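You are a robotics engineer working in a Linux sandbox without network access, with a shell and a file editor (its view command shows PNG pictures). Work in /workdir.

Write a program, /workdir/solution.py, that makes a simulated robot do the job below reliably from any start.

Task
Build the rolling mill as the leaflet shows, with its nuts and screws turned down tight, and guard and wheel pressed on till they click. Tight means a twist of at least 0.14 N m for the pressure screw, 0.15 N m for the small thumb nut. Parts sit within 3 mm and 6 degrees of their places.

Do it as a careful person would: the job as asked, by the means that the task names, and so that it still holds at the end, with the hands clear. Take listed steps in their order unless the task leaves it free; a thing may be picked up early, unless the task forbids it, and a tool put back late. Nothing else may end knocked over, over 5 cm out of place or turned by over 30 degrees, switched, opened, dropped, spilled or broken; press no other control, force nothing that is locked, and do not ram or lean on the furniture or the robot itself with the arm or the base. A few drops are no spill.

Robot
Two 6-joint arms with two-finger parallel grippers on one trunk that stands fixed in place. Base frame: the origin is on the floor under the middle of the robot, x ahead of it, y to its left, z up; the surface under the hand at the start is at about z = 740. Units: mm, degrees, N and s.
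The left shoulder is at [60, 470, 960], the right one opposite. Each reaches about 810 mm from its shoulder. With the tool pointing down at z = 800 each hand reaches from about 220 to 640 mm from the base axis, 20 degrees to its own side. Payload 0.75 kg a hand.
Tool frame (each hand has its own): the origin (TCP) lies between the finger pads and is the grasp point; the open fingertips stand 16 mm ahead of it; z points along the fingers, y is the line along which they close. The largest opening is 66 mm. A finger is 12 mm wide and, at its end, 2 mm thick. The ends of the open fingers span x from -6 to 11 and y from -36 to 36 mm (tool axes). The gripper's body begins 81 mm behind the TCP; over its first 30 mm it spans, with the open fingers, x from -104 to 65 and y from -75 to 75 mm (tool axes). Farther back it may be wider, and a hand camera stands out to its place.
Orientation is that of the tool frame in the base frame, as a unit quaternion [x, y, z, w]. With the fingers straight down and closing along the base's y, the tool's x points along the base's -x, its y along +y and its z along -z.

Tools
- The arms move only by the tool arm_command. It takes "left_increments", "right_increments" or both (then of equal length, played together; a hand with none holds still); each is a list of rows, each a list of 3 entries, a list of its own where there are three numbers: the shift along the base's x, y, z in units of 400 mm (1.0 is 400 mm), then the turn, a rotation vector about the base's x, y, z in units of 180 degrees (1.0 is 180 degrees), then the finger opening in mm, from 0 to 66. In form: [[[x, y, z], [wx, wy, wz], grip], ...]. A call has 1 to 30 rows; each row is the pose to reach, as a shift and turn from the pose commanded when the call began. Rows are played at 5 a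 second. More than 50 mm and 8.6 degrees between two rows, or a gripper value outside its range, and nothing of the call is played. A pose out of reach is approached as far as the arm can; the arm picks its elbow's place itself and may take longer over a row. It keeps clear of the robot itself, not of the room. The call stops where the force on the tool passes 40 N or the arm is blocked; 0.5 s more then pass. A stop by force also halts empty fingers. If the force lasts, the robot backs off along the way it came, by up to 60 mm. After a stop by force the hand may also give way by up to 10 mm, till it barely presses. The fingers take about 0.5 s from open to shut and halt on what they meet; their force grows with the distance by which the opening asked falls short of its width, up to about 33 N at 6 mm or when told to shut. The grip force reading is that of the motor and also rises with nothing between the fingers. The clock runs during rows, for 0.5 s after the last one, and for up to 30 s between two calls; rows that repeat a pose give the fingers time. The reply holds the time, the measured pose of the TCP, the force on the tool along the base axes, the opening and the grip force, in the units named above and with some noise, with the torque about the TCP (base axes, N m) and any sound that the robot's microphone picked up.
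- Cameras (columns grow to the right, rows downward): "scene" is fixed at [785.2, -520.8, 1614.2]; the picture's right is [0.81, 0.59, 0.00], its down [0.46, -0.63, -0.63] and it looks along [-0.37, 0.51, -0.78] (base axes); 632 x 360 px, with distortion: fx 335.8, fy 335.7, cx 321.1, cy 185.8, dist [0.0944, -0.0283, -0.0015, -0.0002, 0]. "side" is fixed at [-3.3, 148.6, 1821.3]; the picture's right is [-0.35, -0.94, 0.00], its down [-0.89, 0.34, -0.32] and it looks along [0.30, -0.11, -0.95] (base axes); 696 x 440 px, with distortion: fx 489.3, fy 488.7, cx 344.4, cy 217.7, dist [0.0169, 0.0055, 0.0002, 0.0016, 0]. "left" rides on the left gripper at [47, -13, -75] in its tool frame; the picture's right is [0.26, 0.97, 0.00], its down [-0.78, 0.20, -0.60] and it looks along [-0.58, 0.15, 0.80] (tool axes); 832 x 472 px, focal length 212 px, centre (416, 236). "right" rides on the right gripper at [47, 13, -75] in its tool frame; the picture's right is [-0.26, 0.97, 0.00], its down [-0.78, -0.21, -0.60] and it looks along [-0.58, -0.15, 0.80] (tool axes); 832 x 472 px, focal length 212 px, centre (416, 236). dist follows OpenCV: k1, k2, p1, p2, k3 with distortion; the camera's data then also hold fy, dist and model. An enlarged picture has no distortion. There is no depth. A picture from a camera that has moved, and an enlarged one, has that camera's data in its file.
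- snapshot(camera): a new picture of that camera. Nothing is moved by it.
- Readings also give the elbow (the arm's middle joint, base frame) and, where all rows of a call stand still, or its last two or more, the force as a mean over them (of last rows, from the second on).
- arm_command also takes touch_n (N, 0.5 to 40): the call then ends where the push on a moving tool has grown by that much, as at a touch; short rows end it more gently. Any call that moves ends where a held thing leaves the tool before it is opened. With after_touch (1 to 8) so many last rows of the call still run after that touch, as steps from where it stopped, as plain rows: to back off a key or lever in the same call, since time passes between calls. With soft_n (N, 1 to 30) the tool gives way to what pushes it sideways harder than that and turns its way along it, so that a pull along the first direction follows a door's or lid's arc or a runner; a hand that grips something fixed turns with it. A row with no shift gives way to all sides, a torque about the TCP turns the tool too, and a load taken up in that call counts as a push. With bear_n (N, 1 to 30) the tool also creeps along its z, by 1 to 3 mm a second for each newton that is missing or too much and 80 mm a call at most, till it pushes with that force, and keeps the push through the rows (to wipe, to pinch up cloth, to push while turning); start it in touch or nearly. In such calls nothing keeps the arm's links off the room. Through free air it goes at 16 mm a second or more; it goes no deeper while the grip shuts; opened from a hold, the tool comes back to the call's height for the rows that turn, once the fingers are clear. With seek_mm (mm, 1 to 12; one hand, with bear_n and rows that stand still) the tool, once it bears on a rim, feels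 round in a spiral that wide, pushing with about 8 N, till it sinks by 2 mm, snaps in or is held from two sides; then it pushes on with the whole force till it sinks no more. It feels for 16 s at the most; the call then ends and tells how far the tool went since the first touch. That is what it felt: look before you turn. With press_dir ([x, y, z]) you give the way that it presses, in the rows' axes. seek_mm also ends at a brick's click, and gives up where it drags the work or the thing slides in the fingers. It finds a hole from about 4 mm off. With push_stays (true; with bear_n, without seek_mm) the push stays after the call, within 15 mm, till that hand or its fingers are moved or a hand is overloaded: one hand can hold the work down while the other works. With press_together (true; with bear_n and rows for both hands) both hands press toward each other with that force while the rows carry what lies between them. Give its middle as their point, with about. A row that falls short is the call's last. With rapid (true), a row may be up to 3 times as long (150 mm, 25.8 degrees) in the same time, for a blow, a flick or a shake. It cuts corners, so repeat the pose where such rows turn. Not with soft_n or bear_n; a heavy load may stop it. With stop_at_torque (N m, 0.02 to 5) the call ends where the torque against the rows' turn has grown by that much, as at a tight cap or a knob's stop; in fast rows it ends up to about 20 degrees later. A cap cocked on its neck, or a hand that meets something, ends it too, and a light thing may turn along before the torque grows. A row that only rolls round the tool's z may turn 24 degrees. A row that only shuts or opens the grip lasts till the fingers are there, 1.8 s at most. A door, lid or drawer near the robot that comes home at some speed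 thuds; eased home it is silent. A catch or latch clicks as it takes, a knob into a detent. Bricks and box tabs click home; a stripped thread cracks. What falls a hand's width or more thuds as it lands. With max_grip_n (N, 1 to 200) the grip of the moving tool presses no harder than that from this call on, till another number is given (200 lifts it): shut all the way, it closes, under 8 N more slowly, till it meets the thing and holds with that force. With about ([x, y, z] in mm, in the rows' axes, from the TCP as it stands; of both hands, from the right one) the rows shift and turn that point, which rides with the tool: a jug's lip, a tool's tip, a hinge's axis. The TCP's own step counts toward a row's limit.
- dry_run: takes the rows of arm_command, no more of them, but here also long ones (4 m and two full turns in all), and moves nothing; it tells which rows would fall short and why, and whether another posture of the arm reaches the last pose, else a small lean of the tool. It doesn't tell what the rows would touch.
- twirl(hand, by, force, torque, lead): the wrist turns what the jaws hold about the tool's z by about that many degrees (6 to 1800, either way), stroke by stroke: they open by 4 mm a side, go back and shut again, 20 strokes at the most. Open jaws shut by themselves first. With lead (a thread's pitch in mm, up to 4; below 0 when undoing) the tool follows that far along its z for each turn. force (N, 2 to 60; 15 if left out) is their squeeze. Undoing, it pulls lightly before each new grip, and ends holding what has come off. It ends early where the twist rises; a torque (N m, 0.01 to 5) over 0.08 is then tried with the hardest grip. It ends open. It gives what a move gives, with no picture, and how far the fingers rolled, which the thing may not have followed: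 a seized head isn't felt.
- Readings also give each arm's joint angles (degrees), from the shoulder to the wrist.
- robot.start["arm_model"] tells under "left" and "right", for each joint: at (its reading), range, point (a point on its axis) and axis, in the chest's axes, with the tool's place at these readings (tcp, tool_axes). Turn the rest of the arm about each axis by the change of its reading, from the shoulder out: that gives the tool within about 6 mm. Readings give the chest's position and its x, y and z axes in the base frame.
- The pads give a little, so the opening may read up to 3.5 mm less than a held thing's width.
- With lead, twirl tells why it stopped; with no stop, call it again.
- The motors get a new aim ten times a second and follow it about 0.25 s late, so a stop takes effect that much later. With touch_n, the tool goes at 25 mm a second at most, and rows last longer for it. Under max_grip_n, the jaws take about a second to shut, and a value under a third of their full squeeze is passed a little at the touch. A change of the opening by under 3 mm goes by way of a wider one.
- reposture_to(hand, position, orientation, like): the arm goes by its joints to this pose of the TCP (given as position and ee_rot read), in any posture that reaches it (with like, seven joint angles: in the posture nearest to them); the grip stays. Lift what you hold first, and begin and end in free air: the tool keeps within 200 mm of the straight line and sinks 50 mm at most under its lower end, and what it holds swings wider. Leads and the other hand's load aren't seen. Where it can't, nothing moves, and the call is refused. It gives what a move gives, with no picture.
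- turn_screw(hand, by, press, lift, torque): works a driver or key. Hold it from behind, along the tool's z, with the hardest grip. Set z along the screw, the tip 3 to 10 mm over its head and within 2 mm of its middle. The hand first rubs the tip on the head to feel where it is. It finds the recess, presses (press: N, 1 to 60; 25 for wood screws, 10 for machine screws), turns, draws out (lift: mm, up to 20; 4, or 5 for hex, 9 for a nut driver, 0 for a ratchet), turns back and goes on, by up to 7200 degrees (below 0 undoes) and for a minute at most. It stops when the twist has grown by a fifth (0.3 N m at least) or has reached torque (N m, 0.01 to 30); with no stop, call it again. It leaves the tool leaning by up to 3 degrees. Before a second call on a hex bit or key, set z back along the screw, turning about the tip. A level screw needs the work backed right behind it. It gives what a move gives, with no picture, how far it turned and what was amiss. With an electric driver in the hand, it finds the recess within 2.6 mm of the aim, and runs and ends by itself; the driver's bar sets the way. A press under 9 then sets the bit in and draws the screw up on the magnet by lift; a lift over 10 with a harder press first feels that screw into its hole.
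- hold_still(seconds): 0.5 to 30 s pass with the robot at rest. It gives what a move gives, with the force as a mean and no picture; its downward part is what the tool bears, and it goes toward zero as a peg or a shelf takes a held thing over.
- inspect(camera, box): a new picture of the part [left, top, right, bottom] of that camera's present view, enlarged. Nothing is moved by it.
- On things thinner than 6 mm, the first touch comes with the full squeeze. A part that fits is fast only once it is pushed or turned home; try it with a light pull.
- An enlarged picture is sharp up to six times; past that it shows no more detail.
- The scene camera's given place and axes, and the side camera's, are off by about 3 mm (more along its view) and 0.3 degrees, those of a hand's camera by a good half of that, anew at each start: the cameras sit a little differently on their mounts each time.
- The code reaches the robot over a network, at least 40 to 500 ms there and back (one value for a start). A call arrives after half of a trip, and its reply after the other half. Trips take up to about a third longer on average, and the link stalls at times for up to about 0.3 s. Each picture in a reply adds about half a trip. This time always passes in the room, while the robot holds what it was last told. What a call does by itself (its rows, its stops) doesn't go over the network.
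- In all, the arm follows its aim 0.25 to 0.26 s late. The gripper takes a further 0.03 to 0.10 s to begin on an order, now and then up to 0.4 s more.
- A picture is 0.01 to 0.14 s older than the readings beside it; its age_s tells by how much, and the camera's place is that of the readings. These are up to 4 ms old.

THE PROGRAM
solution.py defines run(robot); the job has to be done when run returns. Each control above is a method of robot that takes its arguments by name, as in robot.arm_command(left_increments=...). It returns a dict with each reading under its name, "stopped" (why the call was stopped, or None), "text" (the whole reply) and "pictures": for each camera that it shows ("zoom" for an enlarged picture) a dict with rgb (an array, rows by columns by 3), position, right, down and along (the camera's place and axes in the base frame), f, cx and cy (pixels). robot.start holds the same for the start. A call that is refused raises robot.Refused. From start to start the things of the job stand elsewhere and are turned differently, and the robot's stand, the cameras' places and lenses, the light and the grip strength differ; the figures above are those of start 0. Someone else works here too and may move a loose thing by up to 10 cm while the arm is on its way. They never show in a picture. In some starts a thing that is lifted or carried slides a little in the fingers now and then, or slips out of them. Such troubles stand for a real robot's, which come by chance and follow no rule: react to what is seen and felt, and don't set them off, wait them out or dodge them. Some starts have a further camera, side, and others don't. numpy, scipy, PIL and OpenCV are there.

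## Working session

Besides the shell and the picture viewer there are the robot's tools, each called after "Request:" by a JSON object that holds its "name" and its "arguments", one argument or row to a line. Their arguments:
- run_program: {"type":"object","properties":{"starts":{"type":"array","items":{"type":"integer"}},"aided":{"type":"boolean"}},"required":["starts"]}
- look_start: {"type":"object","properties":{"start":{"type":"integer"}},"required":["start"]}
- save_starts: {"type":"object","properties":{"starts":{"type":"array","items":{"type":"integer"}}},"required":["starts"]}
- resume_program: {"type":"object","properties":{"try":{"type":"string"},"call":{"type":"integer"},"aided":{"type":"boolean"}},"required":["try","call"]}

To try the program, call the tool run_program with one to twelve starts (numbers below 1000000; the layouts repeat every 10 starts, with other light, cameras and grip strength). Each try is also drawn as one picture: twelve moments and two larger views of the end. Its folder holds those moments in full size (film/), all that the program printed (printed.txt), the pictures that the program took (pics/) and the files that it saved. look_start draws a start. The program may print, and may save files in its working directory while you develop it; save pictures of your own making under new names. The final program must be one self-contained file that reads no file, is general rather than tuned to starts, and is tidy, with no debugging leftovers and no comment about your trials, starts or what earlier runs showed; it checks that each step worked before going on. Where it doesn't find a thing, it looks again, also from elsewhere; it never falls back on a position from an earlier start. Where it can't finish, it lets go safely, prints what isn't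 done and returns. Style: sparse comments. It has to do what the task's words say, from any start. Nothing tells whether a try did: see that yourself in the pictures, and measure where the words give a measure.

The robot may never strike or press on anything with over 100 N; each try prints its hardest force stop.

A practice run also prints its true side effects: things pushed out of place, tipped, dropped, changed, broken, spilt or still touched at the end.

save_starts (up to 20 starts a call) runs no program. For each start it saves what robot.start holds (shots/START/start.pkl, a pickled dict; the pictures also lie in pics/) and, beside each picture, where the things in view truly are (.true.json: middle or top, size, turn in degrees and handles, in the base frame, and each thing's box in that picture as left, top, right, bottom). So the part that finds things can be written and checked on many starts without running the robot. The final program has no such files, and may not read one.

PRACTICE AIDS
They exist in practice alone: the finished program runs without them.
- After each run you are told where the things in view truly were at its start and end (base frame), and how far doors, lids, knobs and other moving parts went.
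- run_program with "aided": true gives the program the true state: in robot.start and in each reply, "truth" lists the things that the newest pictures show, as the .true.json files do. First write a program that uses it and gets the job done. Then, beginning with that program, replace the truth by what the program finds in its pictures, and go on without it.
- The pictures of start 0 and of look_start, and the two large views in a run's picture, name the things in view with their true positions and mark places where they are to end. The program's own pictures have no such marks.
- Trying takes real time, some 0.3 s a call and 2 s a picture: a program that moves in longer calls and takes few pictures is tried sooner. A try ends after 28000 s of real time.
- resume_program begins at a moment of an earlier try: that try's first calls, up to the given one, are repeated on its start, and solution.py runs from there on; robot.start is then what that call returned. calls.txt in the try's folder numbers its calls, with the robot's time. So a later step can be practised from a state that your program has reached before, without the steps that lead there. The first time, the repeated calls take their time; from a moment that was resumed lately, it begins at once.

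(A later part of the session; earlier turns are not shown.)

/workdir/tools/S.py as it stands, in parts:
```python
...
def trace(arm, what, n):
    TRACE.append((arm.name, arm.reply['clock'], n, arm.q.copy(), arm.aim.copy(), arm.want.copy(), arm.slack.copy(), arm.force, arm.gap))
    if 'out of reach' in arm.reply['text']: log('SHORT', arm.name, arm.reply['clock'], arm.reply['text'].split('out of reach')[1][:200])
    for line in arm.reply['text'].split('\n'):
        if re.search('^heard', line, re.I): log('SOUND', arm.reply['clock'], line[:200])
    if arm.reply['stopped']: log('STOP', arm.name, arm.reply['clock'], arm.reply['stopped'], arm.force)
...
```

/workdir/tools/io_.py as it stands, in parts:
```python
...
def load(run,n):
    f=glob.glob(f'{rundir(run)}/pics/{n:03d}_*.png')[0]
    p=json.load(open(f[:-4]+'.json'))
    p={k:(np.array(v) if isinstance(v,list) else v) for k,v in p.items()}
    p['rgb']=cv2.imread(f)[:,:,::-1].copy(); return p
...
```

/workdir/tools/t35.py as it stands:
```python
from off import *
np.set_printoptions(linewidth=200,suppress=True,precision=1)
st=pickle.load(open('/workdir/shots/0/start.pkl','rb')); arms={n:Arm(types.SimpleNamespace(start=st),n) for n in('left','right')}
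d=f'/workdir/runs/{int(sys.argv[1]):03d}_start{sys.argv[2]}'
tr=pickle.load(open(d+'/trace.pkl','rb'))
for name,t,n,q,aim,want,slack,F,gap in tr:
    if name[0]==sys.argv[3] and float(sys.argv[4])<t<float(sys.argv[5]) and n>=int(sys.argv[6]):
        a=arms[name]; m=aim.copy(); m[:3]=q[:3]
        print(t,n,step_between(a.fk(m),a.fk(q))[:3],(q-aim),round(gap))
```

```bash
cd /workdir/tools && python3 t35.py 39 47 r 2270 2775 1 | cut -c1-100; python3 t35.py 39 47 r 1555 1900 1 | cut -c1-100 | head -30
```

```text
2270.1 2 [0.4 0.6 0.4] [-0.2  1.6  1.2  1.2 -0.1 -0.8] 22
2271.4 2 [0.4 0.3 0.5] [-0.2  1.5  1.3  1.  -0.2 -0.8] 22
2272.7 2 [0.6 0.1 0.6] [-0.2  1.3  1.5  0.9 -0.5 -0.9] 22
2274.1 2 [0.7 0.2 0.3] [-0.2 -0.6  1.5  0.7 -0.5 -0.4] 22
2275.5 2 [0.6 0.6 0.4] [-0.3  1.7  1.7  1.3 -0.3 -0.9] 22
2276.9 2 [0.6 0.3 0.7] [-0.3  1.6  2.   1.3 -0.4 -1.2] 22
2278.3 2 [0.7 0.3 0.3] [-0.3  1.6  2.7  1.  -0.6 -0.6] 22
2279.7 2 [0.5 0.4 0.5] [-0.4  1.7  1.8  1.1 -0.3 -0.8] 22
2281.0 2 [0.3 0.4 0.4] [-0.4  1.7  0.8  1.1 -0.1 -0.8] 21
2282.9 5 [0.1 0.3 0.6] [-0.4 -0.9  1.1  1.  -0.  -1. ] 21
2287.1 16 [0.7 0.  0.3] [-0.3 -0.9  1.3  0.7 -0.6 -0.6] 22
2289.3 3 [0.5 0.1 0.3] [-0.3 -0.9  1.2  0.7 -0.4 -0.6] 22
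2290.7 1 [0.4 0.3 0.2] [-0.3 -0.6  1.1  0.7 -0.2 -0.5] 35
2292.6 5 [0.8 0.4 0.4] [-0.3  2.3  1.5  1.1 -0.5 -0.7] 35
2294.0 1 [0.4 0.3 0.3] [-0.3  2.3  1.3  0.8 -0.3 -0.5] 66
2297.6 13 [0.6 0.6 0.3] [-0.   1.6 -0.   1.   0.2 -0.4] 66
2301.2 13 [0.8 0.6 1. ] [-1.1  0.5 -0.8  0.7  0.7 -1.2] 66
2434.1 12 [0.4 0.9 0.8] [-0.8 -0.6  1.1  1.1  0.7 -1.2] 66
2437.4 12 [0.6 0.6 0.6] [-0.5 -0.8  2.2  1.6  0.  -1.4] 66
2440.6 4 [ 0.9 -0.   0.6] [-0.2 -1.   2.4  1.4 -0.6 -1.3] 42
2442.1 2 [1.  0.1 0.9] [-0.3 -0.9  2.4  1.8 -0.6 -1.8] 42
2443.4 2 [0.6 0.6 0.9] [-0.4 -0.6  1.7  1.8 -0.  -1.8] 42
2444.8 2 [0.7 0.3 0.3] [-0.4 -0.6  2.   1.2 -0.3 -0.9] 42
2446.1 2 [0.5 0.6 0.3] [-0.4 -0.5  1.6  1.3  0.1 -0.9] 42
2447.5 2 [0.6 0.6 0.6] [-0.5 -0.6  1.9  1.7 -0.  -1.4] 42
2448.9 2 [0.7 0.3 0.8] [-0.5 -0.8  2.1  1.5 -0.3 -1.5] 42
2450.3 1 [0.6 0.4 0.9] [-0.6 -0.7  1.9  1.6 -0.2 -1.7] 28
2452.6 7 [1.  0.4 0.6] [-0.4  2.4  1.6  1.6 -0.4 -1.2] 28
2457.1 17 [0.1 0.7 0.3] [-0.2  1.3  0.9  0.9  0.2 -0.4] 28
2460.7 2 [0.7 0.5 0.3] [-0.2 -0.8  1.4  1.  -0.4 -0.4] 28
2462.1 2 [1.1 0.4 0.3] [-0.3 -1.   2.   1.  -0.8 -0.3] 28
2463.4 2 [0.9 0.5 0.4] [-0.4 -0.7  2.   1.1 -0.5 -0.5] 28
2464.7 2 [0.6 0.7 0.3] [-0.4 -0.5  2.1  1.1 -0.2 -0.4] 28
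2466.1 2 [0.9 0.5 0.2] [-0.4 -0.5  2.   1.  -0.6 -0.2] 28
2467.6 2 [0.3 0.8 0.6] [-0.4 -0.4  1.3  1.2  0.  -0.7] 28
2468.9 2 [1.  0.4 0.8] [-0.5 -0.5  1.6  1.2 -0.7 -0.8] 28
2471.1 6 [0.1 0.8 0.3] [-0.4 -0.4  0.6  1.   0.2 -0.5] 28
2473.4 3 [0.1 0.6 0.3] [-0.4 -0.4  0.6  0.8  0.2 -0.5] 28
2474.7 1 [0.2 0.7 0.2] [-0.3 -0.3  0.6  0.9  0.1 -0.4] 42
2476.7 5 [1.  0.4 0.6] [-0.3  2.   2.1  1.2 -0.8 -0.7] 42
2478.0 1 [1.  0.6 0.7] [-0.3  2.   1.9  1.3 -0.6 -0.7] 66
2481.4 12 [0.8 0.5 0.2] [-0.1  1.7 -0.2  1.   0.  -0.4] 66
2484.6 11 [1.  0.7 1.2] [-1.3  0.9 -0.9  0.9  0.7 -1.4] 66
2763.8 17 [-0.5  2.5 -0.5] [-0.5  0.1 -0.4  0.7  2.5 -0.4] 66
2767.9 16 [-1.5  1.  -0.9] [ 0.2 -0.3  0.3 -0.4  2.   0.5] 66
2771.2 3 [-1.5  1.  -0.9] [ 0.5 -0.4  0.2 -0.2  2.   0.4] 24
2772.6 2 [-1.5  0.9 -0.9] [ 0.4 -0.4  0.2 -0.4  2.   0.6] 24
2773.9 2 [-1.4  0.8 -1.1] [ 0.3 -0.3 -0.  -0.6  1.8  0.9] 24
1555.6 20 [0.8 0.9 0.8] [-1.1  0.6 -0.9  0.6  0.9 -1. ] 66
1824.9 16 [ 0.   0.5 -0.3] [-0.4 -1.1  0.4  0.4  0.4 -0. ] 66
1832.6 5 [0.1 0.6 0. ] [-0.5 -1.4  0.6  0.4  0.4 -0.4] 35
1833.9 2 [0.3 0.8 0.3] [-0.7 -1.4  0.6  0.5  0.5 -0.7] 35
1835.3 2 [0.6 0.2 0.1] [-0.6 -1.4  0.9  0.5 -0.1 -0.6] 35
1836.7 2 [ 0.4  0.4 -0.1] [-0.6 -1.5  0.8  0.6  0.1 -0.4] 35
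1838.1 2 [ 0.3 -0.  -0.2] [-0.5 -1.5  0.9  0.3 -0.1 -0.1] 35
1839.4 2 [-0.1  0.6 -0.4] [-0.5 -1.2  0.4  0.4  0.6  0. ] 35
1840.8 1 [ 0.1  0.4 -0.2] [-0.5 -1.3  0.6  0.4  0.3 -0.2] 22
1843.2 7 [0.6 0.1 0.2] [-0.5  1.   0.8  0.4 -0.2 -0.5] 22
1848.0 19 [-0.6  2.  -0.5] [-0.7 -0.1 -0.1  1.2  1.8 -0.3] 22
1852.6 18 [-1.9  0.9 -0.9] [ 0.1  0.3 -1.3  0.4  2.2 -0.3] 22
1856.2 2 [-2.2  1.2 -1. ] [ 0.1  0.5 -1.6  0.6  2.6 -0.4] 22
1857.5 2 [-2.5  1.4 -0.9] [ 0.   0.7 -2.1  0.8  2.9 -0.7] 22
1858.9 2 [-2.4  1.3 -0.7] [-0.   0.5 -1.6  0.8  2.7 -0.8] 22
1860.3 2 [-2.2  1.  -1. ] [-0.   0.4 -1.3  0.5  2.6 -0.4] 22
1861.6 2 [-2.2  1.1 -0.7] [-0.1  0.3 -1.3  0.7  2.4 -0.7] 22
1863.6 5 [-2.5  0.9 -0.7] [ 0.  -0.4 -1.8  0.5  2.7 -0.8] 22
1867.8 16 [-2.   0.4 -0.3] [ 0.1 -0.5 -1.4  0.1  1.9 -0.7] 22
1870.4 8 [-1.6  1.1 -0.8] [ 0.   3.  -0.5  0.7  2.  -0.3] 22
1874.1 2 [-2.2  1.  -0.9] [ 0.2  0.5 -1.5  0.5  2.5 -0.4] 22
1875.4 2 [-1.6  0.7 -1. ] [ 0.2  0.3 -1.   0.2  2.   0.1] 22
1876.8 2 [-2.1  0.9 -0.9] [ 0.3  0.3 -0.6  0.4  2.4 -0.2] 22
1878.1 2 [-1.8  1.  -0.6] [ 0.2  0.3 -0.6  0.5  2.1 -0.4] 22
1879.5 2 [-1.6  0.7 -0.4] [ 0.1  0.3 -0.4  0.4  1.7 -0.5] 22
1880.8 2 [-1.4  0.7 -0.6] [ 0.1  0.4 -0.5  0.3  1.6 -0.2] 22
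1882.2 2 [-1.7  0.9 -0.6] [ 0.1  0.4 -0.7  0.5  2.  -0.4] 22
1884.1 5 [-1.8  1.  -0.8] [ 0.1 -0.1 -1.5  0.5  2.1 -0.3] 22
1888.4 16 [-1.5  0.6 -0.6] [ 0.2  0.2 -1.2  0.2  1.7 -0.2] 22
1890.6 3 [-1.8  0.7 -0.9] [ 0.2  0.3 -1.5  0.2  2.1 -0. ] 22
```

```bash
cd /workdir && grep -A14 "o241\]" runs/039_start43/log.txt | cut -c1-120; cat > tools/tr2.py <<'E'
import sys,pickle,glob,numpy as np
np.set_printoptions(linewidth=200,suppress=True,precision=2)
d=glob.glob(f'/workdir/runs/{int(sys.argv[1].split(":")[0]):03d}_start{sys.argv[1].split(":")[1]}')[0]
for name,t,n,q,aim,want,slack,F,gap in pickle.load(open(d+'/trace.pkl','rb')):
    if float(sys.argv[2])<=t<=float(sys.argv[3]): print(name[0],t,n,'want',want[:3],'q-want',q-want,'aim-want',(aim-want)[:3],'slack',slack[:3].round(1))
E
python3 tools/tr2.py 39:43 2252 2286 | sed 's/  */ /g'
```

```text
 [o241]
 creep [-0.41 0.01 -0.04 -0.51 -0.82 -2.93] [ 4.4 20.7 -10.2]
 creep [-0.27 -0.19 0.08 0.87 -1.32 -2.28] [ 3.7 17.1 -10. ]
 creep [-0.31 -0.57 0.08 0.87 -0.44 -0.54] [ 4. 21.3 -11.1]
 creep [-0.31 -0.57 0.08 0.87 -0.54 -0.24] [ 2.5 14.1 -11. ]
 creep [-0.31 -0.57 0.08 0.77 -0.34 0.06] [ 2.2 14.5 -10.1]
 engage wheel (0, 0) in 7.75 of 9 [0.07 3.58] [ 3.2 23.2 -10.4]
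 engage wheel (0, 0) in 7.75 of 9 [0.07 3.58] [ 3.2 23.2 -10.4]
 righted wheel -36.88 60.00
 held wheel 0.53 0.56 [-2.32 8.8 0.39 3.55 1.47 1.15] 11.80
 [o242]
 righted wheel 42.01 23.12
 held wheel 0.72 0.55 [ 1.9 9.69 -1.03 9.97 -1.05 0.46] 11.80
 [o243]
 righted wheel 42.33 60.00
r 2252.2 14 want [79.76 54.5 61.99] q-want [ -5.01 -12.86 -11.76 13.23 15.21 -40.18] aim-want [ -4.94 -13.26 -12.87] slack [1. 1. 1.]
r 2255.6 14 want [79.76 54.5 61.99] q-want [ 0.17 -0.21 0.86 0.18 -0.65 0.46] aim-want [ 0.13 -0.44 0.09] slack [1. 1. 1.]
r 2259.6 12 want [80.98 54.37 64.6 ] q-want [ 0.07 -0.01 0.47 0.6 -0.21 0.04] aim-want [ 0.13 -0.44 -0.5 ] slack [ 1. 1. -0.3]
r 2262.3 2 want [81.09 54.11 65.69] q-want [ 0.06 0.35 -0.15 0.1 0.19 -0.17] aim-want [ 0.11 -2.99 -0.08] slack [ 1. -1. 1.]
r 2263.3 2 want [81.19 53.88 66.75] q-want [-0.07 0.15 0.31 -0.38 -0.09 0.22] aim-want [ 0.08 -3.11 -0.02] slack [ 1. -1. 1.]
r 2264.2 2 want [81.29 53.66 67.79] q-want [ 0.04 0.28 -0.02 -0.62 0.25 0.15] aim-want [ 0.11 -3.16 -0.13] slack [ 1. -1. 1.]
r 2265.2 2 want [81.29 53.66 67.79] q-want [ 0.04 0.22 0.02 -0.62 0.26 0.14] aim-want [ 0.09 -3.26 -0.12] slack [ 1. -1. 1.]
r 2266.2 2 want [81.29 53.66 67.79] q-want [ 0.05 0.22 -0.04 -0.58 0.29 0.08] aim-want [ 0.08 -3.34 -0.13] slack [ 1. -1. 1.]
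r 2268.0 6 want [80.82 51.37 72.51] q-want [ 0.07 -0.09 -0.16 -0.63 -0.22 -0.13] aim-want [-0.18 -3.31 -0.13] slack [-1. -1. 1.]
r 2271.6 8 want [81.69 55.85 63.26] q-want [ 0.01 -0.11 -0.32 -0.13 0.34 -0.39] aim-want [ 0.08 -0.79 -1.01] slack [ 1. 1. -1.]
r 2275.8 11 want [81.46 54.96 64.16] q-want [-0.05 -0.07 -0.07 0.54 -0.22 -0.07] aim-want [-0.12 -0.44 -0.74] slack [-1. 1. -0.9]
r 2278.5 2 want [81.55 54.54 65.64] q-want [-0.17 0.36 0.41 0.4 -0.26 -0.03] aim-want [-0. -2.98 0.11] slack [-0.1 -1. 1. ]
r 2279.6 2 want [81.65 54.15 67.07] q-want [-0. 0.24 0. -0.09 0.24 -0.15] aim-want [ 0.16 -3.1 -0.03] slack [ 0.6 -1. 1. ]
r 2280.6 2 want [81.74 53.79 68.46] q-want [ 0.16 0.39 -0.18 -0.46 0.55 0.28] aim-want [ 0.21 -3.18 -0.03] slack [ 1. -1. 1.]
r 2281.6 2 want [81.74 53.79 68.46] q-want [ 0.14 0.31 -0.14 -0.44 0.55 0.23] aim-want [ 0.15 -3.32 0.03] slack [ 1. -1. 1.]
r 2283.3 6 want [81.27 51.53 73.15] q-want [ 0.21 -0.21 0.13 -0.98 0.04 0.22] aim-want [-0.11 -3.29 0.03] slack [-1. -1. 1.]
```

```bash
cd /workdir && ls && wc -l src/* && cat src/30_arm.py
```

```text
build.py
mains
old
pics
runs
shots
solution.py
src
start0
tools
   101 src/00_head.py
    96 src/10_shape.py
   180 src/12_models.py
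    89 src/14_kinds.py
   259 src/20_vision.py
   114 src/25_finding.py
   313 src/30_arm.py
    63 src/35_terrain.py
   152 src/40_scene.py
   246 src/42_survey.py
   188 src/50_plan.py
   115 src/55_haul.py
   508 src/60_work.py
    16 src/90_run.py
    59 src/dev.py
  2499 total

# ---------------------------------------------------------------- arms

UPPER, FORE, HAND = np.hypot(60, 300), 300.0, 200.0
CRANK = np.degrees(np.arctan2(60, 300))
LOWEST = np.array([-100, -60, 18, -160, 8, -173])
HIGHEST = np.array([110, 69.5, 160, 160, 125, 173])
OPEN, SPIN = 66, 165
# The robot's own platform lies behind this x and under this z; these points of a hand must keep out of it,
# and within SIDEWAYS of the middle.
PLATFORM, SIDEWAYS = (205, 843), 670
HULL = np.concatenate([grid((-7, 11), 36, (16, 16), 99), grid(37, 57, (-50, -50), 120),
                       grid((-102, 38), 13, (-97, -97), 70), grid(20, 63, (-80, -80), 130),
                       grid(28, 28, (-200, -140), 99)])


def stiction(q):
    """How far a soft joint's command must lie ahead of it before it moves."""
    return np.array([0.13, 0.85 + 0.47 * np.sin(np.radians(q[1] + CRANK)), 0.44, 0.12, 0.23, 0.17])


def sag(q):
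    return np.array([0, 0.9 + 0.9 * np.sin(np.radians(q[1] + CRANK)), 0.35, 0, 0, 0])


def lead(q, slack):
    return slack * stiction(q) - sag(q)


def send(moves, rest=0, **options):
    """Plays the commands of one arm or of both together; False if they are cut short."""
    count = max(map(len, moves.values())) + rest
    for chunk in np.array_split(np.arange(count), -(-count // 21)):
        rows = {arm.name + '_increments': arm.rows(np.take(aims, chunk, 0, mode='clip')) for arm, aims in moves.items()}
        reply = next(iter(moves)).robot.arm_command(**rows, **options)
        for arm in moves:
            arm.read(reply)
            trace(arm, 'play', len(chunk))  # DEV
        if reply['stopped']:
            for arm in moves:
                arm.halted()
        if reply['stopped'] or 'out of reach' in reply['text']:
            for arm in moves:
                arm.adrift = True
            return False
    return True


class Arm:
    """Joint vectors are as read; poses are true ones, with the joints' offsets taken in."""

    def __init__(self, robot, name):
        self.robot, self.name = robot, name
        self.sign = 1 if name == 'right' else -1
        self.shoulder = np.array([60, -470 * self.sign, 960.0])
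        self.errors, self.clicked, self.adrift = np.zeros(12), False, False
        self.read(robot.start)
        self.given_mount = inv(self.fk(self.q)) @ camera_pose(robot.start['pictures'][name])
        self.grip, self.table_hue = OPEN, None
        self.bound_for, self.mishaps = self.pose, []
        self.slack, self.trim = np.zeros(6), np.zeros(6)
        self.want, self.aim = self.q, self.q - (0, 0.45, 0.18, 0, 0.07, 0)

    def fk(self, q):
        q = np.moveaxis(np.asarray(q), -1, 0)
        s = self.sign
        return (shift(self.shoulder) @ turn(Z, s * q[0]) @ turn(Y, q[1]) @ shift(60, 0, 300)
                @ turn(Y, q[2]) @ shift(0, 0, FORE) @ turn(Z, s * q[3]) @ turn(Y, q[4])
                @ turn(Z, s * q[5]) @ shift(0, 0, HAND))

    def wrist(self, T):
        return T[..., :3, 3] - HAND * T[..., :3, 2] - self.shoulder

    def ik(self, T):
        x, y, z = np.moveaxis(self.wrist(T), -1, 0)
        d = np.sqrt(x * x + y * y + z * z)
        bearing, lean = np.degrees([np.arctan2(y, x), np.arctan2(np.hypot(x, y), z)])
        upper, fore = (lean + s * np.degrees(np.arccos(np.clip((a * a + d * d - b * b) / (2 * a * d), -1, 1)))
                       for s, a, b in ((-1, UPPER, FORE), (1, FORE, UPPER)))
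        M = turn(Y, -fore) @ turn(Z, -bearing) @ T
        roll, bend, spin = np.degrees([np.arctan2(M[..., 1, 2], M[..., 0, 2]),
                                       np.arccos(np.clip(M[..., 2, 2], -1, 1)),
                                       np.arctan2(M[..., 2, 1], -M[..., 2, 0])])
        s = self.sign
        return np.stack([s * bearing, upper - CRANK, fore - upper + CRANK, s * roll, bend, s * spin], -1)

    def joints(self, T):
        return self.ik(T) - self.errors[:6]

    def strain(self, T, reserve=4, heavy=False):
        """What a pose costs: rising toward a stretched arm, infinite without that reserve in each joint.

        Far out, the shoulder cannot lift a heavy load.
        """
        stretch = np.maximum(norm(self.wrist(T), axis=-1) - 555, 0)
        overload = heavy * np.maximum(norm(self.wrist(T)[..., :2], axis=-1) - 490, 0)
        near = stretch < 44 - 1.5 * reserve
        q, cost = self.joints(T[near]), np.full(near.shape, np.inf)
        bent = (np.maximum(35 - q[:, 4], 0) / 15) ** 2 + (q[:, 3] / 90) ** 2 + (q[:, 5] / 150) ** 4
        able = ((q > LOWEST + reserve) & (q < HIGHEST - reserve)).all(1)
        (x, y, z), hemmed = T[near][:, :3, 3].T, np.zeros(len(q))
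        tight = able & ((x < 400) & (z < 900) | (abs(y) > 420))
        hull = apply(self.fk(q[tight]), HULL)
        out = abs(hull[..., 1]).max(1, initial=0) - SIDEWAYS
        able[tight] = ~(hull[..., ::2] < PLATFORM).all(2).any(1) & (out < 0)
        hemmed[tight] = (np.maximum(out + 70, 0) / 30) ** 2
        cost[near] = np.where(able, bent + hemmed, np.inf)
        return cost + (stretch / 22) ** 2 + (overload / 15) ** 2

    def true_poses(self, q, errors=None):
        """The tool's pose and the camera's."""
        errors = self.errors if errors is None else errors
        tool = self.fk(q + errors[:6])
        return tool, tool @ nudged(self.given_mount, errors[6:])

    @property
    def pose(self):
        return self.fk(self.q + self.errors[:6])

    @property
    def camera(self):
        return self.true_poses(self.q)[1]

    @property
    def goal(self):
        return self.fk(self.want + self.errors[:6])

    def read(self, reply):
        T = shift(reply[self.name + '_position'])
        T[:3, :3] = Rotation.from_quat(reply[self.name + '_ee_rot']).as_matrix()
        self.q, self.gap = self.ik(T), reply[self.name + '_finger_gap']
        self.force, self.torque = np.array([reply[self.name + '_ft_force'], reply[self.name + '_torque']])
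        self.reply = reply
        for sound in re.findall(r'\b(snap|click|pop)', ' '.join(re.findall('heard:.*', reply['text']))):
            self.clicked = sound != 'pop'

    def aims(self, path, degrees=8.2):
        """The commands for some joint vectors: each joint is led by its stiction the way that it moves."""
        aims = [self.aim]
        for q in path:
            self.slack = np.clip(self.slack + (q - self.want) / 0.12, -1, 1)
            self.want = np.array(q)
            aim = np.clip(self.want + self.trim + lead(q, self.slack), LOWEST, HIGHEST)
            step = step_between(self.fk(aims[-1]), self.fk(aim))
            count = int(max(norm(step[:3]) / degrees, norm(step[3:]) / 47)) + 1
            aims += list(np.linspace(aims[-1], aim, count + 1)[1:])
        return aims[1:]

    def rows(self, aims):
        steps = step_between(self.fk(self.aim), self.fk(aims))
        self.aim = aims[-1]
        return [[(s[3:] / 400).tolist(), (s[:3] / 180).tolist(), float(self.grip)] for s in steps]

    def halted(self):
        """After a stop, the robot's command is the pose that it reads."""
        self.aim, self.want, self.trim = self.q, self.q, np.zeros(6)
        self.slack = np.clip(sag(self.q) / stiction(self.q), -1, 1)

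    def play(self, path, rest=0, **options):
        return send({self: self.aims(path)}, rest, **options)

    def settle(self):
        """In free air: after a move was cut short, or with the arm well off its goal, its command is set anew."""
        miss = step_between(self.goal, self.pose)
        if self.adrift or norm(miss[:3]) > 3 or norm(miss[3:]) > 12:
            self.adrift = False
            self.aim = np.clip(self.want + lead(self.want, self.slack), LOWEST, HIGHEST)
            T = self.fk(self.aim)
            try:
                self.read(self.robot.reposture_to(
                    hand=self.name, position=T[:3, 3].tolist(), like=list(self.reply[self.name + '_joint angles']),
                    orientation=Rotation.from_matrix(T[:3, :3]).as_quat().tolist()))
            except self.robot.Refused as refusal:
                raise Trouble(f'the {self.name} arm cannot go there: {refusal}') from None
            log('  settle', miss, step_between(self.goal, self.pose), self.reply['clock'])  # DEV

    def slopes(self, pivot):
        """How the pose, about a point of the tool, changes with each joint."""
        return step_between(self.pose, self.fk(self.q + self.errors[:6] + np.eye(6) * 0.1), pivot).T * 10

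    def straight(self, A, B, pace=20.0):
        step = step_between(A, B)
        return self.joints(blend(A, B, int(max(norm(step[:3]) / 6, norm(step[3:]) / pace)) + 1))

    def line(self, T, pace=20.0, rest=0, **options):
        return self.play(self.straight(self.goal, T, pace), rest, **options)

    def sweep(self, A, B):
        """Joint vectors from A to B, with a soft start and end."""
        path = np.linspace(self.joints(A), self.joints(B), 41)
        steps = step_between(self.fk(path[:-1]), self.fk(path[1:]))
        rows = np.maximum(norm(steps[:, :3], axis=1) / 7.2, norm(steps[:, 3:], axis=1) / 38)
        rows = np.r_[0, np.cumsum(rows)]
        speeds = np.minimum(0.35 + 0.35 * np.arange(int(rows[-1]) + 3), 1)
        at = np.cumsum(np.minimum(speeds, speeds[::-1]))
        return np.transpose([np.interp(at / at[-1] * rows[-1], rows, q) for q in path.T])

    def raised(self, T, z):
        """T lifted to z, and drawn toward the shoulder as far as the reach demands."""
        T = shift(0, 0, max(z - T[2, 3], 0)) @ T
        wrist = self.wrist(T)
        room = np.sqrt(max(max(585, min(norm(wrist), 590)) ** 2 - wrist[2] ** 2, 0))
        return shift(*unit(wrist[:2]) * min(room - norm(wrist[:2]), 0), 0) @ T

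    def steer(self, way, pivot):
        """Trims, in free air, for what the soft joints fall short by; sideways with the light wrist."""
        slopes, across = self.slopes(pivot)[3:], np.eye(3) - np.outer(way, way)
        short = self.want - self.q
        self.slack[:3] = np.where(abs(short) > 0.5, np.sign(short), self.slack)[:3]
        change = short * (0.35, 0.35, 0.35, 0, 0, 0.7)
        sideways = across @ slopes[:, 3:5]
        change[3:5] = 0.7 * np.linalg.solve(sideways.T @ sideways + np.eye(2), sideways.T @ slopes @ (short - change))
        self.trim = self.trim + change

    def creep(self, T, way, pivot=PAD, stride=5.0, within=1.2):
        """Goes to T in short strides, steering before each; False where it is held up."""
        poses = blend(self.goal, T, int(norm(step_between(self.goal, T)[3:]) / stride) + 1)
        for k, pose in enumerate(poses, 1):
            for _ in range(5):
                self.steer(way, pivot)
                if not self.play([self.joints(pose)], rest=1):
                    return False
                miss = step_between(self.pose, self.goal, pivot)[3:]
                log('    creep', step_between(self.goal, self.pose, pivot), self.force)  # DEV
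                if miss @ way < 4 if k < len(poses) else miss @ way < 2.5 and norm(np.cross(miss, way)) < within:
                    break
            if miss @ way > 4:
                return False
        return True

    def home_in(self, pivot):
        """In free air: brings a tool that has drifted back onto its goal."""
        for attempt in range(4):
            miss = step_between(self.pose, self.goal, pivot)[3:]
            if norm(miss[:2]) < 2 and abs(miss[2]) < 2:
                break
            log('    home', miss)  # DEV
            short = (self.want - self.q)[:3]
            self.slack[:3] = np.sign(short) * (abs(short) > 0.12)
            if attempt:
                self.steer(Z, pivot)
            self.play([self.want], rest=1)

    def aside(self, offsets, pivot):
        """The bends of the wrist that shift a point of the tool by those offsets, as far as they can."""
        bends = np.zeros((len(offsets), 6))
        slopes = self.slopes(pivot)[3:, 3:5]
        bends[:, 3:5] = offsets @ slopes @ np.linalg.inv(slopes.T @ slopes + 0.3 * np.eye(2))
        return bends

    def wiggle(self, way, pivot):
        """Circles a point of the tool across way, wider and wider, and comes back to the middle."""
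        across = unit(np.cross(way, self.goal[:3, 1] + self.goal[:3, 0] / 2))
        offsets = apply(turn(way, np.arange(15) * 60), across) * np.r_[np.linspace(1, 3, 14), 0][:, None]
        self.play(self.want + self.aside(offsets, pivot), rest=1)

    def press(self, way, reach):
        """Bears on, harder step by step, till something clicks."""
        for _ in range(0, reach, 2):
            if self.clicked or not self.line(shift(2 * way) @ self.goal, 2.1, rest=1):
                break
            log('    press', step_between(self.goal, self.pose), self.force, self.gap)  # DEV
        return self.clicked

    def relax(self):
        """Takes the strain off the joints where they stand."""
        self.want, self.slack, self.trim = self.q, np.zeros(6), np.zeros(6)
        self.play([self.q], rest=1)

    def roll(self, spin, T, pivot, pace=24.0, **options):
        """Turns the last joint to that angle, clockwise from behind, with the pivot kept where T has it."""
        path = np.tile(self.joints(T), (int(abs(self.sign * spin - self.want[5]) / pace) + 1, 1))
        path[:, 5] = np.linspace(self.want[5], self.sign * spin, len(path) + 1)[1:]
        path += self.aside(apply(T, pivot) - apply(self.fk(path + self.errors[:6]), pivot), (0, 0, pivot[2]))
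        self.want, self.slack = np.r_[path[0, :3], self.want[3:]], self.slack * (0, 0, 0, 1, 1, 1)
        return send({self: self.aims(path, 25.2)}, rapid=True, **options)

    def jaws(self, opening):
        self.grip = float(np.clip(opening, 0, OPEN))
        send({self: [self.aim]})

    def snapshot(self):
        return View(self.robot.snapshot(camera=self.name)['pictures'][self.name], self)

    def zoom(self, pixels):
        """An enlarged picture of what the given pixels of the whole view span."""
        low, high = np.clip(pixels.min(0), 0, (832, 472)), np.clip(pixels.max(0), 0, (832, 472))
        size = np.array([832, 472]) * np.clip(((high - low) / (832, 472)).max(), 1 / 6, 0.9)
        corner = np.clip((low + high - size) / 2, 0, (832, 472) - size)
        box = [int(v) for v in (*corner, *(corner + size))]
        return View(self.robot.inspect(camera=self.name, box=box)['pictures']['zoom'], self)

    def pixels(self, points):
        local = apply(inv(self.camera), points)
        return np.array([416, 236]) + 212 * local[:, :2] / np.maximum(local[:, 2:], 5)

    def sees(self, points):
        tool, camera = self.true_poses(self.q)
        hidden = finger_shape(round(self.gap)).hides(apply(inv(tool), points), apply(inv(tool), camera[:3, 3]))
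        return ~hidden & (abs(self.pixels(points) - (416, 236)) < (410, 230)).all(1)

    def close_up(self, shape, T, margin=4.0):
        corners = apply(T, shape.corners)
        pixels = self.pixels(corners)
        slack = margin * 212 / norm(corners.mean(0) - self.camera[:3, 3]) + 2
        return self.zoom(np.r_[pixels - slack, pixels + slack])

    def viewpoints(self, point, distance):
        """Tool poses that have the point in the open part of the camera's view."""
        attitudes = (turn(Z, np.arange(0, 360, 20))[:, None, None] @ turn(Y, [1, 12, 24, 36, 48])[:, None]
                     @ DOWN @ turn(Z, np.arange(0, 360, 30))).reshape(-1, 4, 4)
        return shift(point) @ attitudes @ shift(-self.given_mount[:3, 3] - distance * unit((-0.08, 0, 1)))
```

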